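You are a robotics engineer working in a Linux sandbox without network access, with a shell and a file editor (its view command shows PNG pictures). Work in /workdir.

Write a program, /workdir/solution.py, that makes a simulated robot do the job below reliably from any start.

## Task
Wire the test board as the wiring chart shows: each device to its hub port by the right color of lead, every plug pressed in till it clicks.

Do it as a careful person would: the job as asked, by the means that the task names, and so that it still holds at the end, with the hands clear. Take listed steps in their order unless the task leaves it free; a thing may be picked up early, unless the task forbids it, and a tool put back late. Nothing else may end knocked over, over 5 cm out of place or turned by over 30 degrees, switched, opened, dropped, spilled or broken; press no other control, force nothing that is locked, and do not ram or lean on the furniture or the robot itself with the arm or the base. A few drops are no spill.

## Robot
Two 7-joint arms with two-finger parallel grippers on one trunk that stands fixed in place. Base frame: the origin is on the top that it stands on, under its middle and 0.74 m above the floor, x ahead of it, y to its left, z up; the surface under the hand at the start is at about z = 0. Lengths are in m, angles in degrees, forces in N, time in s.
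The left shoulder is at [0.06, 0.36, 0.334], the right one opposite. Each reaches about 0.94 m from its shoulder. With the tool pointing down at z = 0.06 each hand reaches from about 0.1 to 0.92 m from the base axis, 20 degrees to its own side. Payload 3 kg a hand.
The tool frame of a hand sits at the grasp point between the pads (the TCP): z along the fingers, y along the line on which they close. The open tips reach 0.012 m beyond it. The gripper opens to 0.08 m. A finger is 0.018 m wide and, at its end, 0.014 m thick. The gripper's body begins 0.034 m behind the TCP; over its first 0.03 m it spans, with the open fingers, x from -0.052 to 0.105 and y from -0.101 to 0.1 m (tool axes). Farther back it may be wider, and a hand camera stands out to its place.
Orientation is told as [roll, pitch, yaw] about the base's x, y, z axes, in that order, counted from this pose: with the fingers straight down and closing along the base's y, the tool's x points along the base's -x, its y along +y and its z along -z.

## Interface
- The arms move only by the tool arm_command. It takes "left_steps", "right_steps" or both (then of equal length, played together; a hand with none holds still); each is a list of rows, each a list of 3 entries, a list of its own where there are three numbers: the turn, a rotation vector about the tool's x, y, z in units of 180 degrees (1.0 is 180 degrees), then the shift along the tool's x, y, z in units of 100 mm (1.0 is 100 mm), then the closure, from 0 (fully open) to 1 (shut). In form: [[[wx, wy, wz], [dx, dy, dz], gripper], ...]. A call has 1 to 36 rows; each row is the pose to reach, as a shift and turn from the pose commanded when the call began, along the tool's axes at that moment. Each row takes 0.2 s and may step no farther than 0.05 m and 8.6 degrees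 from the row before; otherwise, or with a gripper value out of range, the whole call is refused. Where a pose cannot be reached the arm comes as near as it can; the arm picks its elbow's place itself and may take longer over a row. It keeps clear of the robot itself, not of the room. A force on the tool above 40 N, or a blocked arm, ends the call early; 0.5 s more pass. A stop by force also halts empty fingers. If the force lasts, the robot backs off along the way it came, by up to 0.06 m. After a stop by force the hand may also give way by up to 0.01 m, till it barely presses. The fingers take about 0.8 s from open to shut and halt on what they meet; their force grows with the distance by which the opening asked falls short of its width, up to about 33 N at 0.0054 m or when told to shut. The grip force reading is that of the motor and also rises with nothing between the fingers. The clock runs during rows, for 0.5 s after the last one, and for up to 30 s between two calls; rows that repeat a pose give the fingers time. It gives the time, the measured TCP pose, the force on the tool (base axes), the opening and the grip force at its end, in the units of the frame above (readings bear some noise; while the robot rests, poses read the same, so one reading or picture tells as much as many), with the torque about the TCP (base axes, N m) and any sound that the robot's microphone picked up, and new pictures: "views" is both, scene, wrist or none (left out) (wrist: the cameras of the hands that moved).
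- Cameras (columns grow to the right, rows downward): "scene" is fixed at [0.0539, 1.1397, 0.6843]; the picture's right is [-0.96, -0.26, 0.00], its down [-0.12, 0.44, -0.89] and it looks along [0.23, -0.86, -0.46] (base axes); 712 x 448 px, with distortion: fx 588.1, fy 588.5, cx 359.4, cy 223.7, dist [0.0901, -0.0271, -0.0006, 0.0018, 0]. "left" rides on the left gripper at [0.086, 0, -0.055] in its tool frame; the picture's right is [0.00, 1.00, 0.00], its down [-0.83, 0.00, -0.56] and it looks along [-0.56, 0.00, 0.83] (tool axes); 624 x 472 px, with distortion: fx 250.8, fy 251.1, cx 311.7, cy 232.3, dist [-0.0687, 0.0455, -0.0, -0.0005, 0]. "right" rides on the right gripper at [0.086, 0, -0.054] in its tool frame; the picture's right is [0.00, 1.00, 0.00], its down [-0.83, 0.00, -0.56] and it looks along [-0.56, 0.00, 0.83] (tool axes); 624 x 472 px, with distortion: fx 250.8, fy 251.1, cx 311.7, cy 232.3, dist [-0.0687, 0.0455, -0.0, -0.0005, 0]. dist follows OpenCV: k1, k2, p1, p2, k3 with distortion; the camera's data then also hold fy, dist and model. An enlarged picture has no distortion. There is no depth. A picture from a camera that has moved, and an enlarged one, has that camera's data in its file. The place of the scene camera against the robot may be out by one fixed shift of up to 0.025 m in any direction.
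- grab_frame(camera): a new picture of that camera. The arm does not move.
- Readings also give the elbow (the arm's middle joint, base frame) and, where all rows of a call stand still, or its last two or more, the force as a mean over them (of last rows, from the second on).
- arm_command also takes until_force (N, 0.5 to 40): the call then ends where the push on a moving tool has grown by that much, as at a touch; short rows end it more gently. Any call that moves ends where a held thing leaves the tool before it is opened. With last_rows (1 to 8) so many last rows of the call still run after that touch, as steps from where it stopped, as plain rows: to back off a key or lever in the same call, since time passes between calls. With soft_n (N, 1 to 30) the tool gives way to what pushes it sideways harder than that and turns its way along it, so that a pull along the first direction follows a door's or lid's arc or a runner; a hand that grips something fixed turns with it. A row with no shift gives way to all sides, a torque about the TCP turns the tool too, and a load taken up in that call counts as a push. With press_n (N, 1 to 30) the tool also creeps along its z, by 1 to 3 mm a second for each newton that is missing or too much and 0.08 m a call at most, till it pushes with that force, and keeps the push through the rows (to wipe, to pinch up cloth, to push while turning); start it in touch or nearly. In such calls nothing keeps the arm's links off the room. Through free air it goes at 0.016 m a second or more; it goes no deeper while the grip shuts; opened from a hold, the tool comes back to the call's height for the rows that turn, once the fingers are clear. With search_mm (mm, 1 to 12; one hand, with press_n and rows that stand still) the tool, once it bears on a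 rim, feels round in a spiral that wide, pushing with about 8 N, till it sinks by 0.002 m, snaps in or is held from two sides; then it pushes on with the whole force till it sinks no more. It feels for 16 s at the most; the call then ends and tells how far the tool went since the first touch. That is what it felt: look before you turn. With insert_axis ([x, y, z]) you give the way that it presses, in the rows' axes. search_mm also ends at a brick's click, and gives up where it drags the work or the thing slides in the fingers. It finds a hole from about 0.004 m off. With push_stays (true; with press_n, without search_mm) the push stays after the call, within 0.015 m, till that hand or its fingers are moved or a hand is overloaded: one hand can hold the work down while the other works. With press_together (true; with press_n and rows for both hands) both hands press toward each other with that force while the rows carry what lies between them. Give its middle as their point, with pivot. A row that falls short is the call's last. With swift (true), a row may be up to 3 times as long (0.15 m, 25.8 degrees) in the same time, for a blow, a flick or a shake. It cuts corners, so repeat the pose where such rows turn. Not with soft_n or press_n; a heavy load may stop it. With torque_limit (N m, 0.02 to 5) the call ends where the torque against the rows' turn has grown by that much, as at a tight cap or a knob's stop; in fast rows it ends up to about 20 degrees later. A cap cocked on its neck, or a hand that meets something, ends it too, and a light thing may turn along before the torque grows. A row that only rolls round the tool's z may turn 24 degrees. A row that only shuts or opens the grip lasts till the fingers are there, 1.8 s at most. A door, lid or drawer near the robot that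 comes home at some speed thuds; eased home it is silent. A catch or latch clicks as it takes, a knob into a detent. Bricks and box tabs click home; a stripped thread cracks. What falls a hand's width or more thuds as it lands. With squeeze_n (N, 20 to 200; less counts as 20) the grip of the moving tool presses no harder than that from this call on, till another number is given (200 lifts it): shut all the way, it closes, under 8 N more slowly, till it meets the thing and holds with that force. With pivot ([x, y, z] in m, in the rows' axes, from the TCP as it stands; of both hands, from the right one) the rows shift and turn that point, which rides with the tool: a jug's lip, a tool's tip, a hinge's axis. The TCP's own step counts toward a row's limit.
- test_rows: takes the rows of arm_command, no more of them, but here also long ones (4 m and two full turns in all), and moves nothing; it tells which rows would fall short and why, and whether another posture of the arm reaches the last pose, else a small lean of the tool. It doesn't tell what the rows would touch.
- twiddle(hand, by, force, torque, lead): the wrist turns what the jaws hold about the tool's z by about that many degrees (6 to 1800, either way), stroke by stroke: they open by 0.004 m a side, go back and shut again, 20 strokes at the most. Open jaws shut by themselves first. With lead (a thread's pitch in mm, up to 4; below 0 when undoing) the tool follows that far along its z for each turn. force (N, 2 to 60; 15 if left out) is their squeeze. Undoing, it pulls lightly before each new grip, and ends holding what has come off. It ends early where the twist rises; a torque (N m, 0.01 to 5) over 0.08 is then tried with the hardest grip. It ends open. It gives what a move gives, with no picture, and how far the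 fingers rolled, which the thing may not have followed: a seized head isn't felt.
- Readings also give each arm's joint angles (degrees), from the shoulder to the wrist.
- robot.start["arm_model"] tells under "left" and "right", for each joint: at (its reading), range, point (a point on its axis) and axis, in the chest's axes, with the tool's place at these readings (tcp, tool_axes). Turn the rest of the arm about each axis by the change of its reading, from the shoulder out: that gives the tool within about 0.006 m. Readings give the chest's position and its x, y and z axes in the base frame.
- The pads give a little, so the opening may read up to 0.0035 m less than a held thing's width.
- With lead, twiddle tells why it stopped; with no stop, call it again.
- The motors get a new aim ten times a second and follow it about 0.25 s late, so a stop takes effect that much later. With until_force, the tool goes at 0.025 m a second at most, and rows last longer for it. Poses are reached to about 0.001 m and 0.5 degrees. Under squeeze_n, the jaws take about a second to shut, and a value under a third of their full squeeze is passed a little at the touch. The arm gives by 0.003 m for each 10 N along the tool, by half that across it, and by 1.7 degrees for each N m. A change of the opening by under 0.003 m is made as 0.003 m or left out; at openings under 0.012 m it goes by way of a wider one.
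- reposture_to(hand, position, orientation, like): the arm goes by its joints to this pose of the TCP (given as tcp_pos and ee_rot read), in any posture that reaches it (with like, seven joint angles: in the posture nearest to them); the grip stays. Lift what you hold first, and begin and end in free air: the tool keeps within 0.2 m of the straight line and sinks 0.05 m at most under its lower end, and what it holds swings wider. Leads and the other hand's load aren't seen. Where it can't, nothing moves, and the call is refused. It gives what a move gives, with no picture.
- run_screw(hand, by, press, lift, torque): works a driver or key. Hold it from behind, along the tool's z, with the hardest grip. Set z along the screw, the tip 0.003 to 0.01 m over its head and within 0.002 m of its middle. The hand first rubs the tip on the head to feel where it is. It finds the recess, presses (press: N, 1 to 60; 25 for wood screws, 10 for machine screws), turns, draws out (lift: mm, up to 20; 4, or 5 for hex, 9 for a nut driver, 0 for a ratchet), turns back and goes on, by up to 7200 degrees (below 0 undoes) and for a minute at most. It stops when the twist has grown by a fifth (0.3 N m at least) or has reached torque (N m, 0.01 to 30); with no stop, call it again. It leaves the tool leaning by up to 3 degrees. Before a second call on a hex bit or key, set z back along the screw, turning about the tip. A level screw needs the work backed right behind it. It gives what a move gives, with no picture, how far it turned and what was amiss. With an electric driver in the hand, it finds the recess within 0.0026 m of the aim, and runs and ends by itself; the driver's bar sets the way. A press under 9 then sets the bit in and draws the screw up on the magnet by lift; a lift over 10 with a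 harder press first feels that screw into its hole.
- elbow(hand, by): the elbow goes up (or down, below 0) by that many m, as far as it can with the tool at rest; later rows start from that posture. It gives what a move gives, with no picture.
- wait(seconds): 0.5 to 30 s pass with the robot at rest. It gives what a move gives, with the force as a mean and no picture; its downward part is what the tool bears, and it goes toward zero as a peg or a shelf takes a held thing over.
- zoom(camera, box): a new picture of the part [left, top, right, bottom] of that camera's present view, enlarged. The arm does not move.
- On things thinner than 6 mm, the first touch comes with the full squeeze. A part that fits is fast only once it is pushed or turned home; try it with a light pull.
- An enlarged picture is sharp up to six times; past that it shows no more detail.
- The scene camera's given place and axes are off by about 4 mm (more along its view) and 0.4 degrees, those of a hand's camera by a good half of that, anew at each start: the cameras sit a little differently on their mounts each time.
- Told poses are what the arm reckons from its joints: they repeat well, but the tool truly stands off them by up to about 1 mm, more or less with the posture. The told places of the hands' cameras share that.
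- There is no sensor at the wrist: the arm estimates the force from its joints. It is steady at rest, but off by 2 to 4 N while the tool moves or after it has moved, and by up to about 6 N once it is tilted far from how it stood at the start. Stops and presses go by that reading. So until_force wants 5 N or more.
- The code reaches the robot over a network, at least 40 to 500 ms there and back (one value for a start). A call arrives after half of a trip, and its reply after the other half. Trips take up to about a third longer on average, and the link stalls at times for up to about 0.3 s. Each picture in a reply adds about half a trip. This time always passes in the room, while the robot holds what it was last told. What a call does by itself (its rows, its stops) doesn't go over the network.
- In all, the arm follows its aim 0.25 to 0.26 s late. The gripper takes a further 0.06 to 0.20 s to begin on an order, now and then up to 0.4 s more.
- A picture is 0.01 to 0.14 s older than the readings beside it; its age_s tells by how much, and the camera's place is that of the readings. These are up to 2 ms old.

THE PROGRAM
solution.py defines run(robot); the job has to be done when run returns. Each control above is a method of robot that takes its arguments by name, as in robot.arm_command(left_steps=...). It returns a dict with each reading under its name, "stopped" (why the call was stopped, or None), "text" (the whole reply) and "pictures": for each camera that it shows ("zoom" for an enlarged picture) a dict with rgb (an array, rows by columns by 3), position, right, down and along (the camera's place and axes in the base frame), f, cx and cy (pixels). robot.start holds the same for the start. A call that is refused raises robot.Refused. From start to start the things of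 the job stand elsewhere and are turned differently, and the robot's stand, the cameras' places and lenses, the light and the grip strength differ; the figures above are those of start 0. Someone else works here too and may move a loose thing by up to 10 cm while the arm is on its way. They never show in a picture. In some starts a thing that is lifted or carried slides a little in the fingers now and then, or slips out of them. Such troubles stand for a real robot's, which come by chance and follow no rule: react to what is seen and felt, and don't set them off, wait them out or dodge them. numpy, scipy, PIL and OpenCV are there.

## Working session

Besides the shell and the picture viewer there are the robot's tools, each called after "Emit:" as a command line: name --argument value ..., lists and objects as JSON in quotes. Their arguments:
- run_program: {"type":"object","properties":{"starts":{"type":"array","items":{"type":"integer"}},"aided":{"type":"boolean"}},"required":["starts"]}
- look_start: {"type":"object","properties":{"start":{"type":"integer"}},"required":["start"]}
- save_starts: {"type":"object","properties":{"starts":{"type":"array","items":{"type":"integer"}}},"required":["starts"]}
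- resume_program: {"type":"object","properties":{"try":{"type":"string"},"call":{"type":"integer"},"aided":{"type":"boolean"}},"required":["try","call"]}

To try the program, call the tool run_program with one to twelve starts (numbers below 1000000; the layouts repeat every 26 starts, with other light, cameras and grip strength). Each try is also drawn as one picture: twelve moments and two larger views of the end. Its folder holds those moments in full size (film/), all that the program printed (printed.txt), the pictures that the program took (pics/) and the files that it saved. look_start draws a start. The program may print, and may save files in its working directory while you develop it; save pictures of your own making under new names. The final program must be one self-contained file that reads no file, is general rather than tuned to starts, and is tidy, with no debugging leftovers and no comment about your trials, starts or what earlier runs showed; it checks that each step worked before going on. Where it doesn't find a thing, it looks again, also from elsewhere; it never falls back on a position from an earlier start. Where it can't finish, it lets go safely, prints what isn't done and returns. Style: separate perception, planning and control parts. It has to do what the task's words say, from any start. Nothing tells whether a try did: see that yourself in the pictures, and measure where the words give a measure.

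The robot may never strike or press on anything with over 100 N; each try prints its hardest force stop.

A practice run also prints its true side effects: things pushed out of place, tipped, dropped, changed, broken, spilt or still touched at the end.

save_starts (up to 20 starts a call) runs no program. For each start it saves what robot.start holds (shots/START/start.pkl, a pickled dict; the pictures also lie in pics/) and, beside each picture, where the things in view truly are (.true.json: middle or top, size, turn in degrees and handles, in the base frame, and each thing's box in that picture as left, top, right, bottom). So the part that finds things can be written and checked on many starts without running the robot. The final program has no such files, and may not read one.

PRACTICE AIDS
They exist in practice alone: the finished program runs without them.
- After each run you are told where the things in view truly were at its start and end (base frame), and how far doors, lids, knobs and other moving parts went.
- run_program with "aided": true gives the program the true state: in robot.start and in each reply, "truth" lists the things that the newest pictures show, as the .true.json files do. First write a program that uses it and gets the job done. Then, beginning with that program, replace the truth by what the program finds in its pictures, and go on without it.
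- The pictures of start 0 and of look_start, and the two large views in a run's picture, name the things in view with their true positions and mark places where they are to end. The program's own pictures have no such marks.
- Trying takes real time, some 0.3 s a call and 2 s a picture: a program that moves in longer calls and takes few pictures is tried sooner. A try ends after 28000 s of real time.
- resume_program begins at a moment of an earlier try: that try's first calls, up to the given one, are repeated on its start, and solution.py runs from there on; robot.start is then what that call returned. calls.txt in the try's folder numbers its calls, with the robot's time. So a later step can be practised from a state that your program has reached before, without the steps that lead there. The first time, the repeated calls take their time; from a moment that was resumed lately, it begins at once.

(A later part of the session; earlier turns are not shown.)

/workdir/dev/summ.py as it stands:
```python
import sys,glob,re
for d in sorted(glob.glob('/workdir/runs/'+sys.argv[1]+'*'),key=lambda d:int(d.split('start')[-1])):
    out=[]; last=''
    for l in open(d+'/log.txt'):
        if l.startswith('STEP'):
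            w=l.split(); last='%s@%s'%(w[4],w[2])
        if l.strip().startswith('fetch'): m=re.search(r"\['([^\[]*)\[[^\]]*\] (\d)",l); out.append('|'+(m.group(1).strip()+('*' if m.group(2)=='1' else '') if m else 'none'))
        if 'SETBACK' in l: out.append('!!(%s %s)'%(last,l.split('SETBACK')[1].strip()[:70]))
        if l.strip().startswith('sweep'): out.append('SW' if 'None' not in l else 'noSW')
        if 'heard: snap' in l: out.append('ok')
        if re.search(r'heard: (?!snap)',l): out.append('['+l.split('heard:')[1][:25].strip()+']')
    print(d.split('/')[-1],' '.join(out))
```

Emit:
run_program --starts '[124,125,126,127,128,129,130,131,132,133,134,135]'

```text
start 124: the program ran to its end; ended at 1218 s after 571 calls; force stops 0; side effects: none; picture: runs/039_start124/film.png
truly, at the start (base frame, m): red lead middle [0.462, 0.311, 0.004]; red plug middle [0.437, 0.214, 0.008], turned 180.0 degrees; red plug middle [0.487, 0.214, 0.008], turned 180.0 degrees; yellow lead middle [0.207, -0.293, 0.004]; yellow plug middle [0.184, -0.196, 0.008], turned -1.0 degrees; yellow plug middle [0.234, -0.197, 0.008], turned 179.0 degrees; blue lead middle [0.434, -0.315, 0.004]; blue plug middle [0.385, -0.228, 0.008], turned -166.0 degrees; blue plug middle [0.433, -0.215, 0.008], turned 15.0 degrees; green lead middle [0.315, 0.407, 0.004]; green plug middle [0.243, 0.338, 0.008], turned 148.0 degrees; green plug middle [0.286, 0.312, 0.008], turned -31.0 degrees; purple lead middle [0.621, 0.344, 0.004]; purple plug middle [0.57, 0.258, 0.008], turned -16.0 degrees; purple plug middle [0.618, 0.244, 0.008], turned 164.0 degrees; wiring chart middle [0.593, -0.062, 0.133], turned -84.0 degrees
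truly, at the end (base frame, m): red lead middle [0.287, 0.157, 0.082]; red plug middle [0.26, 0.099, 0.05], turned 72.0 degrees; red plug middle [0.332, 0.211, 0.05], turned 17.0 degrees; yellow lead middle [0.276, 0.117, 0.069]; yellow plug middle [0.332, 0.13, 0.05], turned -156.0 degrees; yellow plug middle [0.259, 0.033, 0.05], turned -112.0 degrees; blue lead middle [0.295, 0.086, 0.073]; blue plug middle [0.332, 0.05, 0.05], turned -61.0 degrees; blue plug middle [0.261, 0.13, 0.05], turned -135.0 degrees; green lead middle [0.307, -0.01, 0.073]; green plug middle [0.333, -0.03, 0.05], turned -167.0 degrees; green plug middle [0.259, -0.03, 0.05], turned -43.0 degrees; purple lead middle [0.275, -0.09, 0.078]; purple plug middle [0.332, -0.11, 0.05], turned -23.0 degrees; purple plug middle [0.26, 0.002, 0.05], turned -58.0 degrees
Done: red lead from device 1 to port 2.
Done: yellow lead from device 2 to port 4.
Done: green lead from device 4 to port 6.
Done: blue lead from device 3 to port 1.
Done: purple lead from device 5 to port 5.
calls 570 pics 98 cpu 137 seated 10

start 125: the program ran to its end; ended at 1105 s after 560 calls; force stops 0; side effects: none; picture: runs/039_start125/film.png
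truly, at the start (base frame, m): red lead middle [0.295, 0.37, 0.004]; red plug middle [0.326, 0.275, 0.008], turned -148.0 degrees; red plug middle [0.368, 0.301, 0.008], turned -148.0 degrees; yellow lead middle [0.257, -0.369, 0.004]; yellow plug middle [0.259, -0.27, 0.008], turned -16.0 degrees; yellow plug middle [0.307, -0.283, 0.008], turned 164.0 degrees; blue lead middle [0.365, -0.373, 0.004]; blue plug middle [0.351, -0.274, 0.008], turned 173.0 degrees; blue plug middle [0.401, -0.28, 0.008], turned -6.0 degrees; green lead middle [0.197, 0.352, 0.004]; green plug middle [0.171, 0.256, 0.008], turned 179.0 degrees; green plug middle [0.221, 0.256, 0.008], turned 0.0 degrees; purple lead middle [0.605, 0.28, 0.004]; purple plug middle [0.56, 0.19, 0.008], turned -12.0 degrees; purple plug middle [0.609, 0.18, 0.008], turned 168.0 degrees; wiring chart middle [0.592, -0.116, 0.133], turned -93.0 degrees
truly, at the end (base frame, m): red lead middle [0.291, 0.103, 0.103]; red plug middle [0.261, 0.049, 0.05], turned 72.0 degrees; red plug middle [0.333, 0.16, 0.05], turned 22.0 degrees; yellow lead middle [0.293, 0.048, 0.081]; yellow plug middle [0.26, -0.016, 0.05], turned -148.0 degrees; yellow plug middle [0.332, 0.08, 0.05], turned 177.0 degrees; blue lead middle [0.299, 0.035, 0.068]; blue plug middle [0.331, 0.0, 0.05], turned -61.0 degrees; blue plug middle [0.26, 0.081, 0.05], turned -135.0 degrees; green lead middle [0.304, -0.07, 0.063]; green plug middle [0.332, -0.08, 0.05], turned -168.0 degrees; green plug middle [0.26, -0.08, 0.05], turned -67.0 degrees; purple lead middle [0.285, -0.113, 0.08]; purple plug middle [0.26, -0.048, 0.05], turned -76.0 degrees; purple plug middle [0.332, -0.16, 0.05], turned 116.0 degrees
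Done: red lead from device 1 to port 2.
Done: yellow lead from device 2 to port 4.
Done: green lead from device 4 to port 6.
Done: blue lead from device 3 to port 1.
Done: purple lead from device 5 to port 5.
calls 560 pics 100 cpu 130 seated 10

start 126: the program ran to its end; ended at 1262 s after 622 calls; force stops 0; side effects: none; picture: runs/039_start126/film.png
truly, at the start (base frame, m): red lead middle [0.351, 0.39, 0.004]; red plug middle [0.336, 0.291, 0.008], turned -175.0 degrees; red plug middle [0.385, 0.296, 0.008], turned -175.0 degrees; yellow lead middle [0.272, -0.365, 0.004]; yellow plug middle [0.237, -0.272, 0.008], turned 7.0 degrees; yellow plug middle [0.286, -0.267, 0.008], turned -174.0 degrees; blue lead middle [0.402, -0.38, 0.004]; blue plug middle [0.391, -0.28, 0.008], turned 171.0 degrees; blue plug middle [0.441, -0.287, 0.008], turned -8.0 degrees; green lead middle [0.223, 0.346, 0.004]; green plug middle [0.153, 0.275, 0.008], turned 150.0 degrees; green plug middle [0.196, 0.25, 0.008], turned -30.0 degrees; purple lead middle [0.476, 0.365, 0.004]; purple plug middle [0.427, 0.278, 0.008], turned -15.0 degrees; purple plug middle [0.475, 0.265, 0.008], turned 165.0 degrees; parts carton middle [0.687, 0.55, 0.032], turned -85.0 degrees
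truly, at the end (base frame, m): red lead middle [0.296, 0.097, 0.082]; red plug middle [0.261, 0.049, 0.05], turned 63.0 degrees; red plug middle [0.332, 0.161, 0.05], turned 14.0 degrees; yellow lead middle [0.309, 0.037, 0.073]; yellow plug middle [0.261, -0.016, 0.05], turned -163.0 degrees; yellow plug middle [0.332, 0.081, 0.05], turned -152.0 degrees; blue lead middle [0.317, 0.07, 0.08]; blue plug middle [0.261, 0.08, 0.05], turned -126.0 degrees; blue plug middle [0.332, 0.001, 0.05], turned -36.0 degrees; green lead middle [0.304, -0.068, 0.07]; green plug middle [0.332, -0.08, 0.05], turned -164.0 degrees; green plug middle [0.26, -0.081, 0.05], turned -74.0 degrees; purple lead middle [0.273, -0.137, 0.066]; purple plug middle [0.332, -0.16, 0.05], turned -33.0 degrees; purple plug middle [0.26, -0.048, 0.05], turned -74.0 degrees
Setback: the left hand cannot catch the hanging red plug
Done: red lead from device 1 to port 2.
Done: yellow lead from device 2 to port 4.
Done: green lead from device 4 to port 6.
Done: blue lead from device 3 to port 1.
Done: purple lead from device 5 to port 5.
calls 621 pics 108 cpu 148 seated 10

start 127: the program ran to its end; ended at 1032 s after 587 calls; force stops 0; side effects: none; picture: runs/039_start127/film.png
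truly, at the start (base frame, m): red lead middle [0.328, 0.32, 0.004]; red plug middle [0.314, 0.221, 0.008], turned -174.0 degrees; red plug middle [0.363, 0.226, 0.008], turned -174.0 degrees; yellow lead middle [0.198, -0.461, 0.004]; yellow plug middle [0.172, -0.365, 0.008], turned 1.0 degrees; yellow plug middle [0.221, -0.364, 0.008], turned -179.0 degrees; blue lead middle [0.451, -0.463, 0.004]; blue plug middle [0.452, -0.363, 0.008], turned 164.0 degrees; blue plug middle [0.501, -0.376, 0.008], turned -15.0 degrees; green lead middle [0.099, 0.156, 0.004]; green plug middle [0.135, 0.063, 0.008], turned -145.0 degrees; green plug middle [0.176, 0.092, 0.008], turned 36.0 degrees; purple lead middle [0.446, 0.277, 0.004]; purple plug middle [0.471, 0.18, 0.008], turned 29.0 degrees; purple plug middle [0.515, 0.205, 0.008], turned -151.0 degrees; wiring chart middle [0.57, -0.096, 0.133], turned -80.0 degrees
truly, at the end (base frame, m): red lead middle [0.283, 0.004, 0.072]; red plug middle [0.332, 0.06, 0.05], turned -117.0 degrees; red plug middle [0.26, -0.052, 0.05], turned -62.0 degrees; yellow lead middle [0.319, -0.089, 0.095]; yellow plug middle [0.332, -0.019, 0.05], turned 29.0 degrees; yellow plug middle [0.26, -0.117, 0.05], turned 137.0 degrees; blue lead middle [0.299, -0.072, 0.059]; blue plug middle [0.332, -0.1, 0.05], turned 133.0 degrees; blue plug middle [0.26, -0.021, 0.05], turned 153.0 degrees; green lead middle [0.304, -0.168, 0.062]; green plug middle [0.332, -0.18, 0.05], turned -160.0 degrees; green plug middle [0.261, -0.18, 0.05], turned -51.0 degrees; purple lead middle [0.316, -0.206, 0.073]; purple plug middle [0.332, -0.259, 0.05], turned 151.0 degrees; purple plug middle [0.26, -0.149, 0.05], turned -78.0 degrees
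Done: red lead from device 1 to port 2.
Done: yellow lead from device 2 to port 4.
Done: green lead from device 4 to port 6.
Done: blue lead from device 3 to port 1.
Done: purple lead from device 5 to port 5.
calls 587 pics 101 cpu 135 seated 10

start 128: the program ran to its end; ended at 1058 s after 592 calls; force stops 0; side effects: none; picture: runs/039_start128/film.png
truly, at the start (base frame, m): red lead middle [0.362, 0.275, 0.004]; red plug middle [0.347, 0.176, 0.008], turned -175.0 degrees; red plug middle [0.396, 0.181, 0.008], turned -175.0 degrees; yellow lead middle [0.229, -0.486, 0.004]; yellow plug middle [0.163, -0.411, 0.008], turned 27.0 degrees; yellow plug middle [0.208, -0.388, 0.008], turned -154.0 degrees; blue lead middle [0.379, -0.482, 0.004]; blue plug middle [0.386, -0.383, 0.008], turned 160.0 degrees; blue plug middle [0.433, -0.398, 0.008], turned -18.0 degrees; purple lead middle [0.491, 0.261, 0.004]; purple plug middle [0.464, 0.165, 0.008], turned -1.0 degrees; purple plug middle [0.514, 0.163, 0.008], turned 179.0 degrees; wiring chart middle [0.612, -0.174, 0.133], turned -84.0 degrees; parts carton middle [0.687, -0.53, 0.032], turned -90.0 degrees; parts bin middle [0.675, -0.53, 0.038], turned -92.0 degrees; parts carton middle [0.687, 0.45, 0.032], turned -85.0 degrees
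truly, at the end (base frame, m): red lead middle [0.282, 0.005, 0.076]; red plug middle [0.332, 0.06, 0.05], turned -145.0 degrees; red plug middle [0.261, -0.052, 0.05], turned -48.0 degrees; yellow lead middle [0.282, -0.075, 0.092]; yellow plug middle [0.26, -0.117, 0.05], turned 131.0 degrees; yellow plug middle [0.331, -0.021, 0.05], turned 44.0 degrees; blue lead middle [0.288, -0.07, 0.065]; blue plug middle [0.333, -0.1, 0.05], turned -29.0 degrees; blue plug middle [0.26, -0.02, 0.05], turned 147.0 degrees; green lead middle [0.296, -0.209, 0.066]; green plug middle [0.26, -0.179, 0.05], turned -31.0 degrees; green plug middle [0.331, -0.18, 0.05], turned 163.0 degrees; purple lead middle [0.285, -0.216, 0.073]; purple plug middle [0.26, -0.149, 0.05], turned -73.0 degrees; purple plug middle [0.332, -0.26, 0.05], turned 100.0 degrees
Done: red lead from device 1 to port 2.
Done: yellow lead from device 2 to port 4.
Done: green lead from device 4 to port 6.
Done: blue lead from device 3 to port 1.
Done: purple lead from device 5 to port 5.
calls 592 pics 106 cpu 143 seated 10

start 129: the program ran to its end; ended at 1352 s after 619 calls; force stops 0; side effects: none; picture: runs/039_start129/film.png
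truly, at the start (base frame, m): red lead middle [0.367, 0.25, 0.004]; red plug middle [0.324, 0.16, 0.008], turned 169.0 degrees; red plug middle [0.373, 0.15, 0.008], turned 169.0 degrees; yellow lead middle [0.335, -0.494, 0.004]; yellow plug middle [0.265, -0.423, 0.008], turned 30.0 degrees; yellow plug middle [0.309, -0.398, 0.008], turned -150.0 degrees; blue lead middle [0.408, -0.47, 0.004]; blue plug middle [0.374, -0.376, 0.008], turned -176.0 degrees; blue plug middle [0.424, -0.371, 0.008], turned 6.0 degrees; green lead middle [0.069, 0.157, 0.004]; green plug middle [0.11, 0.067, 0.008], turned -141.0 degrees; green plug middle [0.149, 0.098, 0.008], turned 39.0 degrees; purple lead middle [0.5, 0.304, 0.004]; purple plug middle [0.44, 0.224, 0.008], turned -23.0 degrees; purple plug middle [0.486, 0.205, 0.008], turned 157.0 degrees; wiring chart middle [0.592, -0.105, 0.133], turned -80.0 degrees
truly, at the end (base frame, m): red lead middle [0.316, -0.018, 0.067]; red plug middle [0.26, -0.053, 0.05], turned -27.0 degrees; red plug middle [0.332, 0.059, 0.05], turned -123.0 degrees; yellow lead middle [0.282, -0.072, 0.105]; yellow plug middle [0.26, -0.117, 0.05], turned 114.0 degrees; yellow plug middle [0.331, -0.02, 0.05], turned 34.0 degrees; blue lead middle [0.276, -0.109, 0.086]; blue plug middle [0.26, -0.021, 0.05], turned 135.0 degrees; blue plug middle [0.332, -0.101, 0.05], turned 151.0 degrees; green lead middle [0.302, -0.161, 0.068]; green plug middle [0.331, -0.179, 0.05], turned -165.0 degrees; green plug middle [0.26, -0.181, 0.05], turned -71.0 degrees; purple lead middle [0.317, -0.209, 0.064]; purple plug middle [0.332, -0.259, 0.05], turned 153.0 degrees; purple plug middle [0.26, -0.148, 0.05], turned -44.0 degrees
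Done: red lead from device 1 to port 2.
Done: yellow lead from device 2 to port 4.
Done: green lead from device 4 to port 6.
Done: blue lead from device 3 to port 1.
Done: purple lead from device 5 to port 5.
calls 618 pics 110 cpu 149 seated 10

start 130: the program ran to its end; ended at 1071 s after 601 calls; force stops 0; side effects: none; picture: runs/039_start130/film.png
truly, at the start (base frame, m): red lead middle [0.308, 0.374, 0.005]; red plug middle [0.339, 0.278, 0.007], turned 33.0 degrees; red plug middle [0.381, 0.306, 0.007], turned 31.0 degrees; yellow lead middle [0.288, -0.389, 0.004]; yellow plug middle [0.219, -0.316, 0.008], turned 29.0 degrees; yellow plug middle [0.263, -0.292, 0.008], turned -151.0 degrees; blue lead middle [0.385, -0.355, 0.004]; blue plug middle [0.366, -0.257, 0.008], turned 176.0 degrees; blue plug middle [0.416, -0.26, 0.008], turned -3.0 degrees; green lead middle [0.283, 0.393, 0.004]; green plug middle [0.238, 0.305, 0.008], turned 168.0 degrees; green plug middle [0.286, 0.293, 0.008], turned -9.0 degrees; purple lead middle [0.455, 0.373, 0.004]; purple plug middle [0.43, 0.276, 0.008], turned 0.0 degrees; purple plug middle [0.48, 0.276, 0.008], turned 180.0 degrees; wiring chart middle [0.625, 0.061, 0.133], turned -96.0 degrees
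truly, at the end (base frame, m): red lead middle [0.28, 0.141, 0.07]; red plug middle [0.26, 0.049, 0.05], turned 45.0 degrees; red plug middle [0.333, 0.16, 0.05], turned 30.0 degrees; yellow lead middle [0.301, 0.056, 0.084]; yellow plug middle [0.261, -0.015, 0.05], turned -155.0 degrees; yellow plug middle [0.333, 0.08, 0.05], turned -148.0 degrees; blue lead middle [0.285, 0.035, 0.065]; blue plug middle [0.332, 0.0, 0.05], turned -64.0 degrees; blue plug middle [0.261, 0.079, 0.05], turned -118.0 degrees; green lead middle [0.304, -0.073, 0.06]; green plug middle [0.331, -0.08, 0.05], turned -164.0 degrees; green plug middle [0.26, -0.081, 0.05], turned -58.0 degrees; purple lead middle [0.296, -0.093, 0.078]; purple plug middle [0.332, -0.161, 0.05], turned -28.0 degrees; purple plug middle [0.26, -0.049, 0.05], turned -73.0 degrees
Setback: the yellow plug could not be made out well enough
Done: red lead from device 1 to port 2.
Done: yellow lead from device 2 to port 4.
Done: green lead from device 4 to port 6.
Done: blue lead from device 3 to port 1.
Done: purple lead from device 5 to port 5.
calls 596 pics 104 cpu 139 seated 10

start 131: the program ran to its end; ended at 1041 s after 567 calls; force stops 0; side effects: none; picture: runs/039_start131/film.png
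truly, at the start (base frame, m): red lead middle [0.352, 0.412, 0.004]; red plug middle [0.344, 0.312, 0.008], turned -171.0 degrees; red plug middle [0.393, 0.321, 0.008], turned -171.0 degrees; yellow lead middle [0.306, -0.359, 0.004]; yellow plug middle [0.278, -0.263, 0.008], turned 2.0 degrees; yellow plug middle [0.327, -0.261, 0.008], turned -178.0 degrees; blue lead middle [0.483, -0.372, 0.004]; blue plug middle [0.419, -0.296, 0.008], turned -156.0 degrees; blue plug middle [0.464, -0.274, 0.008], turned 26.0 degrees; green lead middle [0.263, 0.338, 0.004]; green plug middle [0.185, 0.276, 0.008], turned 143.0 degrees; green plug middle [0.225, 0.246, 0.008], turned -37.0 degrees; purple lead middle [0.44, 0.397, 0.004]; purple plug middle [0.457, 0.298, 0.008], turned 24.0 degrees; purple plug middle [0.502, 0.319, 0.008], turned -156.0 degrees; wiring chart middle [0.653, 0.041, 0.133], turned -87.0 degrees
truly, at the end (base frame, m): red lead middle [0.28, 0.145, 0.077]; red plug middle [0.26, 0.049, 0.05], turned 75.0 degrees; red plug middle [0.333, 0.16, 0.05], turned 15.0 degrees; yellow lead middle [0.291, 0.052, 0.083]; yellow plug middle [0.26, -0.015, 0.05], turned -140.0 degrees; yellow plug middle [0.333, 0.08, 0.05], turned -132.0 degrees; blue lead middle [0.3, 0.043, 0.061]; blue plug middle [0.332, 0.001, 0.05], turned -60.0 degrees; blue plug middle [0.261, 0.08, 0.05], turned -118.0 degrees; green lead middle [0.301, -0.067, 0.068]; green plug middle [0.332, -0.08, 0.05], turned -163.0 degrees; green plug middle [0.26, -0.081, 0.05], turned -73.0 degrees; purple lead middle [0.286, -0.132, 0.056]; purple plug middle [0.332, -0.161, 0.05], turned -33.0 degrees; purple plug middle [0.26, -0.048, 0.05], turned -70.0 degrees
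Done: red lead from device 1 to port 2.
Done: yellow lead from device 2 to port 4.
Done: green lead from device 4 to port 6.
Done: blue lead from device 3 to port 1.
Done: purple lead from device 5 to port 5.
calls 567 pics 102 cpu 140 seated 10

start 132: the program ran to its end; ended at 1054 s after 592 calls; force stops 0; side effects: none; picture: runs/039_start132/film.png
truly, at the start (base frame, m): red lead middle [0.299, 0.374, 0.004]; red plug middle [0.332, 0.276, 0.008], turned -147.0 degrees; red plug middle [0.37, 0.31, 0.008], turned -152.0 degrees; yellow lead middle [0.255, -0.354, 0.004]; yellow plug middle [0.219, -0.261, 0.008], turned 7.0 degrees; yellow plug middle [0.268, -0.255, 0.008], turned -173.0 degrees; blue lead middle [0.464, -0.342, 0.004]; blue plug middle [0.396, -0.269, 0.008], turned -152.0 degrees; blue plug middle [0.439, -0.245, 0.008], turned 29.0 degrees; green lead middle [0.252, 0.38, 0.005]; green plug middle [0.203, 0.295, 0.007], turned -16.0 degrees; green plug middle [0.241, 0.281, 0.007], turned -17.0 degrees; purple lead middle [0.453, 0.348, 0.004]; purple plug middle [0.421, 0.253, 0.008], turned -4.0 degrees; purple plug middle [0.471, 0.25, 0.008], turned 176.0 degrees; wiring chart middle [0.606, 0.024, 0.133], turned -92.0 degrees
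truly, at the end (base frame, m): red lead middle [0.295, 0.098, 0.078]; red plug middle [0.261, 0.049, 0.05], turned 56.0 degrees; red plug middle [0.332, 0.161, 0.05], turned 25.0 degrees; yellow lead middle [0.301, 0.046, 0.065]; yellow plug middle [0.26, -0.015, 0.05], turned -139.0 degrees; yellow plug middle [0.333, 0.081, 0.05], turned -147.0 degrees; blue lead middle [0.312, 0.072, 0.073]; blue plug middle [0.26, 0.081, 0.05], turned -119.0 degrees; blue plug middle [0.332, 0.0, 0.05], turned -43.0 degrees; green lead middle [0.3, -0.071, 0.063]; green plug middle [0.332, -0.08, 0.05], turned -156.0 degrees; green plug middle [0.26, -0.08, 0.05], turned -73.0 degrees; purple lead middle [0.295, -0.113, 0.058]; purple plug middle [0.332, -0.161, 0.05], turned -16.0 degrees; purple plug middle [0.26, -0.049, 0.05], turned -46.0 degrees
Done: red lead from device 1 to port 2.
Done: yellow lead from device 2 to port 4.
Done: green lead from device 4 to port 6.
Done: blue lead from device 3 to port 1.
Done: purple lead from device 5 to port 5.
calls 591 pics 105 cpu 139 seated 10

start 133: the program ran to its end; ended at 1528 s after 835 calls; force stops 0; side effects: none; picture: runs/039_start133/film.png
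truly, at the start (base frame, m): red lead middle [0.478, 0.196, 0.005]; red plug middle [0.446, 0.104, 0.008], turned -11.0 degrees; red plug middle [0.495, 0.095, 0.008], turned 169.0 degrees; yellow lead middle [0.274, -0.477, 0.004]; yellow plug middle [0.215, -0.397, 0.008], turned 22.0 degrees; yellow plug middle [0.262, -0.378, 0.008], turned -159.0 degrees; blue lead middle [0.463, -0.451, 0.004]; blue plug middle [0.392, -0.38, 0.008], turned -151.0 degrees; blue plug middle [0.436, -0.354, 0.008], turned 31.0 degrees; green lead middle [0.149, 0.145, 0.004]; green plug middle [0.138, 0.046, 0.008], turned -172.0 degrees; green plug middle [0.187, 0.053, 0.008], turned 8.0 degrees; purple lead middle [0.433, 0.283, 0.004]; purple plug middle [0.409, 0.186, 0.008], turned 1.0 degrees; purple plug middle [0.46, 0.187, 0.008], turned -179.0 degrees; wiring chart middle [0.591, -0.218, 0.133], turned -84.0 degrees
truly, at the end (base frame, m): red lead middle [0.294, 0.007, 0.057]; red plug middle [0.332, 0.06, 0.05], turned -108.0 degrees; red plug middle [0.261, -0.052, 0.05], turned -59.0 degrees; yellow lead middle [0.318, -0.09, 0.089]; yellow plug middle [0.332, -0.02, 0.05], turned 19.0 degrees; yellow plug middle [0.26, -0.117, 0.05], turned 122.0 degrees; blue lead middle [0.28, -0.102, 0.068]; blue plug middle [0.26, -0.021, 0.05], turned 134.0 degrees; blue plug middle [0.332, -0.1, 0.05], turned 139.0 degrees; green lead middle [0.304, -0.169, 0.059]; green plug middle [0.332, -0.18, 0.05], turned -161.0 degrees; green plug middle [0.26, -0.18, 0.05], turned -33.0 degrees; purple lead middle [0.276, -0.22, 0.086]; purple plug middle [0.26, -0.149, 0.051], turned -29.0 degrees; purple plug middle [0.331, -0.26, 0.05], turned -151.0 degrees
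Setback: the purple plug does not click in
Setback: the purple plug does not click in
Done: red lead from device 1 to port 2.
Done: yellow lead from device 2 to port 4.
Done: green lead from device 4 to port 6.
Done: blue lead from device 3 to port 1.
Done: purple lead from device 5 to port 5.
calls 835 pics 142 cpu 185 seated 10

start 134: the program ran to its end; ended at 1139 s after 668 calls; force stops 0; side effects: none; picture: runs/039_start134/film.png
truly, at the start (base frame, m): red lead middle [0.35, 0.421, 0.004]; red plug middle [0.327, 0.323, 0.008], turned -180.0 degrees; red plug middle [0.377, 0.324, 0.008], turned -179.0 degrees; yellow lead middle [0.21, -0.332, 0.004]; yellow plug middle [0.22, -0.233, 0.008], turned -20.0 degrees; yellow plug middle [0.267, -0.251, 0.008], turned 159.0 degrees; blue lead middle [0.339, -0.335, 0.004]; blue plug middle [0.353, -0.236, 0.008], turned 156.0 degrees; blue plug middle [0.399, -0.255, 0.008], turned -22.0 degrees; green lead middle [0.215, 0.46, 0.004]; green plug middle [0.188, 0.364, 0.008], turned 178.0 degrees; green plug middle [0.237, 0.363, 0.008], turned -1.0 degrees; purple lead middle [0.389, 0.499, 0.005]; purple plug middle [0.362, 0.402, 0.007], turned 178.0 degrees; purple plug middle [0.411, 0.401, 0.007], turned 178.0 degrees; wiring chart middle [0.612, 0.104, 0.133], turned -89.0 degrees
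truly, at the end (base frame, m): red lead middle [0.285, 0.163, 0.079]; red plug middle [0.332, 0.21, 0.05], turned -117.0 degrees; red plug middle [0.26, 0.099, 0.05], turned 59.0 degrees; yellow lead middle [0.315, 0.088, 0.069]; yellow plug middle [0.332, 0.13, 0.05], turned 26.0 degrees; yellow plug middle [0.26, 0.035, 0.05], turned -118.0 degrees; blue lead middle [0.292, 0.083, 0.075]; blue plug middle [0.332, 0.05, 0.05], turned -64.0 degrees; blue plug middle [0.26, 0.131, 0.05], turned -142.0 degrees; green lead middle [0.29, -0.069, 0.087]; green plug middle [0.26, -0.03, 0.05], turned -47.0 degrees; green plug middle [0.332, -0.03, 0.05], turned 168.0 degrees; purple lead middle [0.301, -0.066, 0.06]; purple plug middle [0.26, 0.002, 0.05], turned -53.0 degrees; purple plug middle [0.332, -0.11, 0.05], turned -19.0 degrees
Setback: the green plug could not be made out well enough
Setback: the green plug could not be made out well enough
Done: red lead from device 1 to port 2.
Done: yellow lead from device 2 to port 4.
Done: green lead from device 4 to port 6.
Done: blue lead from device 3 to port 1.
Done: purple lead from device 5 to port 5.
calls 656 pics 113 cpu 161 seated 10

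start 135: the program ran to its end; ended at 1032 s after 576 calls; force stops 0; side effects: none; picture: runs/039_start135/film.png
truly, at the start (base frame, m): red lead middle [0.377, 0.368, 0.004]; red plug middle [0.321, 0.285, 0.008], turned 160.0 degrees; red plug middle [0.367, 0.268, 0.008], turned -16.0 degrees; yellow lead middle [0.283, -0.4, 0.004]; yellow plug middle [0.277, -0.3, 0.008], turned -11.0 degrees; yellow plug middle [0.326, -0.31, 0.008], turned 169.0 degrees; blue lead middle [0.454, -0.404, 0.004]; blue plug middle [0.389, -0.328, 0.008], turned -155.0 degrees; blue plug middle [0.434, -0.306, 0.008], turned 27.0 degrees; green lead middle [0.209, 0.395, 0.004]; green plug middle [0.168, 0.305, 0.008], turned 170.0 degrees; green plug middle [0.217, 0.296, 0.008], turned -10.0 degrees; purple lead middle [0.409, 0.341, 0.005]; purple plug middle [0.433, 0.243, 0.007], turned 29.0 degrees; purple plug middle [0.476, 0.268, 0.007], turned 27.0 degrees; wiring chart middle [0.644, 0.071, 0.133], turned -88.0 degrees
truly, at the end (base frame, m): red lead middle [0.28, 0.145, 0.082]; red plug middle [0.26, 0.049, 0.05], turned 44.0 degrees; red plug middle [0.332, 0.161, 0.05], turned 21.0 degrees; yellow lead middle [0.312, 0.038, 0.068]; yellow plug middle [0.332, 0.079, 0.05], turned 29.0 degrees; yellow plug middle [0.26, -0.015, 0.05], turned -119.0 degrees; blue lead middle [0.286, 0.035, 0.068]; blue plug middle [0.332, -0.001, 0.05], turned -68.0 degrees; blue plug middle [0.261, 0.079, 0.05], turned -106.0 degrees; green lead middle [0.304, -0.071, 0.062]; green plug middle [0.331, -0.079, 0.05], turned -136.0 degrees; green plug middle [0.26, -0.08, 0.05], turned -74.0 degrees; purple lead middle [0.302, -0.117, 0.062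]; purple plug middle [0.26, -0.049, 0.05], turned -16.0 degrees; purple plug middle [0.332, -0.16, 0.05], turned -45.0 degrees
Done: red lead from device 1 to port 2.
Done: yellow lead from device 2 to port 4.
Done: green lead from device 4 to port 6.
Done: blue lead from device 3 to port 1.
Done: purple lead from device 5 to port 5.
calls 574 pics 98 cpu 133 seated 10
```

```bash
cd /workdir && cp -r src /tmp/src_039 && python3 dev/summ.py 039 2>&1 | cut -c1-260 | head -80
```

```text
039_start124 |none ok ok |none ok ok |none SW ok ok |none ok SW ok |none ok ok
039_start125 |none ok ok |none ok ok |none SW ok ok |none ok ok |none ok ok
039_start126 |none ok ok |none SW ok ok |none ok ok |none !!(red@375 the left hand cannot catch the hanging red plug) ok ok |none SW SW ok ok
039_start127 |none ok ok |none ok ok |none ok ok |none ok ok |none |none ok ok
039_start128 |none ok ok |none ok ok |none ok ok |none ok ok |none |none ok ok
039_start129 |none ok SW ok |none ok ok |none ok ok |none ok ok |none SW ok ok
039_start130 |none ok ok |none ok ok |none ok ok |none ok ok |none !!(red@442 the yellow plug could not be made out well enough) |none ok ok
039_start131 |none ok ok |none ok ok |none ok ok |none ok ok |none ok ok
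039_start132 |none ok ok |none SW ok ok |none ok ok |none ok ok |none ok ok
039_start133 |none ok ok |none ok ok |none ok ok |none SW SW SW !!(purple@378 the purple plug does not click in) SW SW SW !!(purple@448 the purple plug does not click in) SW ok ok |none |none ok ok
039_start134 |none ok ok |none ok ok |none ok ok |none ok ok |none !!(red@443 the green plug could not be made out well enough) |none !!(green@466 the green plug could not be made out well enough) |none |none ok ok
039_start135 |none ok ok |none ok ok |none ok ok |none ok SW ok |none ok ok
```

```bash
cd /workdir && grep -n "SETBACK\|^STEP" runs/039_start133/log.txt | cut -c1-220
```

```text
40:STEP call 44 t61 None {} {}
59:STEP call 62 t95 green {'right': (array([11.7, -0. ,  7.7]), array([ 0.99, -0.01,  0.13]))} {}
76:STEP call 80 t122 green {'left': (array([ 0.2, -0.2, 35.9]), array([-0.05, -0.  ,  1.  ]))} {}
108:STEP call 108 t194 green {'right': (array([11., -0.,  2.]), array([ 1., -0., -0.]))} {5: 'green'}
129:STEP call 130 t226 green {'left': (array([ 1.2,  0.2, 36.9]), array([-0.01,  0.  ,  1.  ]))} {5: 'green'}
145:STEP call 142 t252 green {} {5: 'green', 9: 'green'}
164:STEP call 160 t285 red {'right': (array([11.3,  0. ,  6.1]), array([ 1.  , -0.  ,  0.03]))} {5: 'green', 9: 'green'}
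183:STEP call 180 t312 red {'left': (array([ 0.9, -0.2, 35.7]), array([-0.05,  0.  ,  1.  ]))} {5: 'green', 9: 'green'}
216:STEP call 209 t375 red {'right': (array([11.,  0.,  2.]), array([ 1.,  0., -0.]))} {5: 'green', 9: 'green', 1: 'red'}
235:STEP call 229 t405 red {'left': (array([ 0.4,  0.5, 36.5]), array([-0.  ,  0.01,  1.  ]))} {5: 'green', 9: 'green', 1: 'red'}
253:STEP call 242 t430 red {} {5: 'green', 9: 'green', 1: 'red', 6: 'red'}
270:STEP call 258 t457 blue {'right': (array([10.4,  0.7,  8.4]), array([ 0.99, -0.  ,  0.16]))} {5: 'green', 9: 'green', 1: 'red', 6: 'red'}
289:STEP call 278 t488 blue {'left': (array([-2. , -0.2, 36. ]), array([-0.08, -0.  ,  1.  ]))} {5: 'green', 9: 'green', 1: 'red', 6: 'red'}
321:STEP call 306 t554 blue {'right': (array([11.,  0.,  2.]), array([ 1.,  0., -0.]))} {5: 'green', 9: 'green', 1: 'red', 6: 'red', 8: 'blue'}
341:STEP call 327 t584 blue {'left': (array([-0.1,  0.1, 36.7]), array([-0.04,  0.01,  1.  ]))} {5: 'green', 9: 'green', 1: 'red', 6: 'red', 8: 'blue'}
360:STEP call 341 t613 blue {} {5: 'green', 9: 'green', 1: 'red', 6: 'red', 8: 'blue', 0: 'blue'}
378:STEP call 358 t638 purple {'right': (array([11.4,  0.1,  4.9]), array([ 0.99,  0.  , -0.17]))} {5: 'green', 9: 'green', 1: 'red', 6: 'red', 8: 'blue', 0: 'blue'}
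397:STEP call 378 t664 purple {'left': (array([-0.2, -0.2, 36.4]), array([-0.04, -0.01,  1.  ]))} {5: 'green', 9: 'green', 1: 'red', 6: 'red', 8: 'blue', 0: 'blue'}
483:    SETBACK the purple plug does not click in
491:STEP call 448 t802 purple {'left': (array([-0.7,  0.7, 35.5]), array([-0.04,  0.  ,  1.  ]))} {5: 'green', 9: 'green', 1: 'red', 6: 'red', 8: 'blue', 0: 'blue'}
595:    SETBACK the purple plug does not click in
603:STEP call 535 t979 purple {'left': (array([-0.7,  0.5, 35.2]), array([-0.03,  0.01,  1.  ]))} {5: 'green', 9: 'green', 1: 'red', 6: 'red', 8: 'blue', 0: 'blue'}
657:STEP call 589 t1093 purple {'right': (array([11.,  0.,  2.]), array([ 1.,  0., -0.]))} {5: 'green', 9: 'green', 1: 'red', 6: 'red', 8: 'blue', 0: 'blue'}
678:STEP call 611 t1126 purple {'left': (array([-0.5,  0.4, 35.9]), array([-0.01,  0.02,  1.  ]))} {5: 'green', 9: 'green', 1: 'red', 6: 'red', 8: 'blue', 0: 'blue'}
737:STEP call 662 t1244 purple {'right': (array([11.,  0.,  2.]), array([ 1.,  0., -0.]))} {5: 'green', 9: 'green', 1: 'red', 6: 'red', 8: 'blue', 0: 'blue', 4: 'purple'}
757:STEP call 683 t1275 purple {'left': (array([-1.9,  0.6, 35.1]), array([-0.02,  0.01,  1.  ]))} {5: 'green', 9: 'green', 1: 'red', 6: 'red', 8: 'blue', 0: 'blue', 4: 'purple'}
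773:STEP call 695 t1304 purple {} {5: 'green', 9: 'green', 1: 'red', 6: 'red', 8: 'blue', 0: 'blue', 4: 'purple', 10: 'purple'}
789:STEP call 710 t1333 yellow {} {5: 'green', 9: 'green', 1: 'red', 6: 'red', 8: 'blue', 0: 'blue', 4: 'purple', 10: 'purple'}
815:STEP call 737 t1368 yellow {'right': (array([10.8,  0.7,  9.7]), array([0.99, 0.  , 0.16]))} {5: 'green', 9: 'green', 1: 'red', 6: 'red', 8: 'blue', 0: 'blue', 4: 'purple', 10: 'purple'}
834:STEP call 757 t1394 yellow {'left': (array([-1.9,  0.1, 36. ]), array([-0.08,  0.  ,  1.  ]))} {5: 'green', 9: 'green', 1: 'red', 6: 'red', 8: 'blue', 0: 'blue', 4: 'purple', 10: 'purple'}
864:STEP call 784 t1451 yellow {'right': (array([11.,  0.,  2.]), array([ 1.,  0., -0.]))} {5: 'green', 9: 'green', 1: 'red', 6: 'red', 8: 'blue', 0: 'blue', 4: 'purple', 10: 'purple', 3: 'yellow'}
884:STEP call 805 t1483 yellow {'left': (array([-0.7,  0.3, 37.1]), array([-0.04,  0.  ,  1.  ]))} {5: 'green', 9: 'green', 1: 'red', 6: 'red', 8: 'blue', 0: 'blue', 4: 'purple', 10: 'purple', 3: 'yellow'}
```

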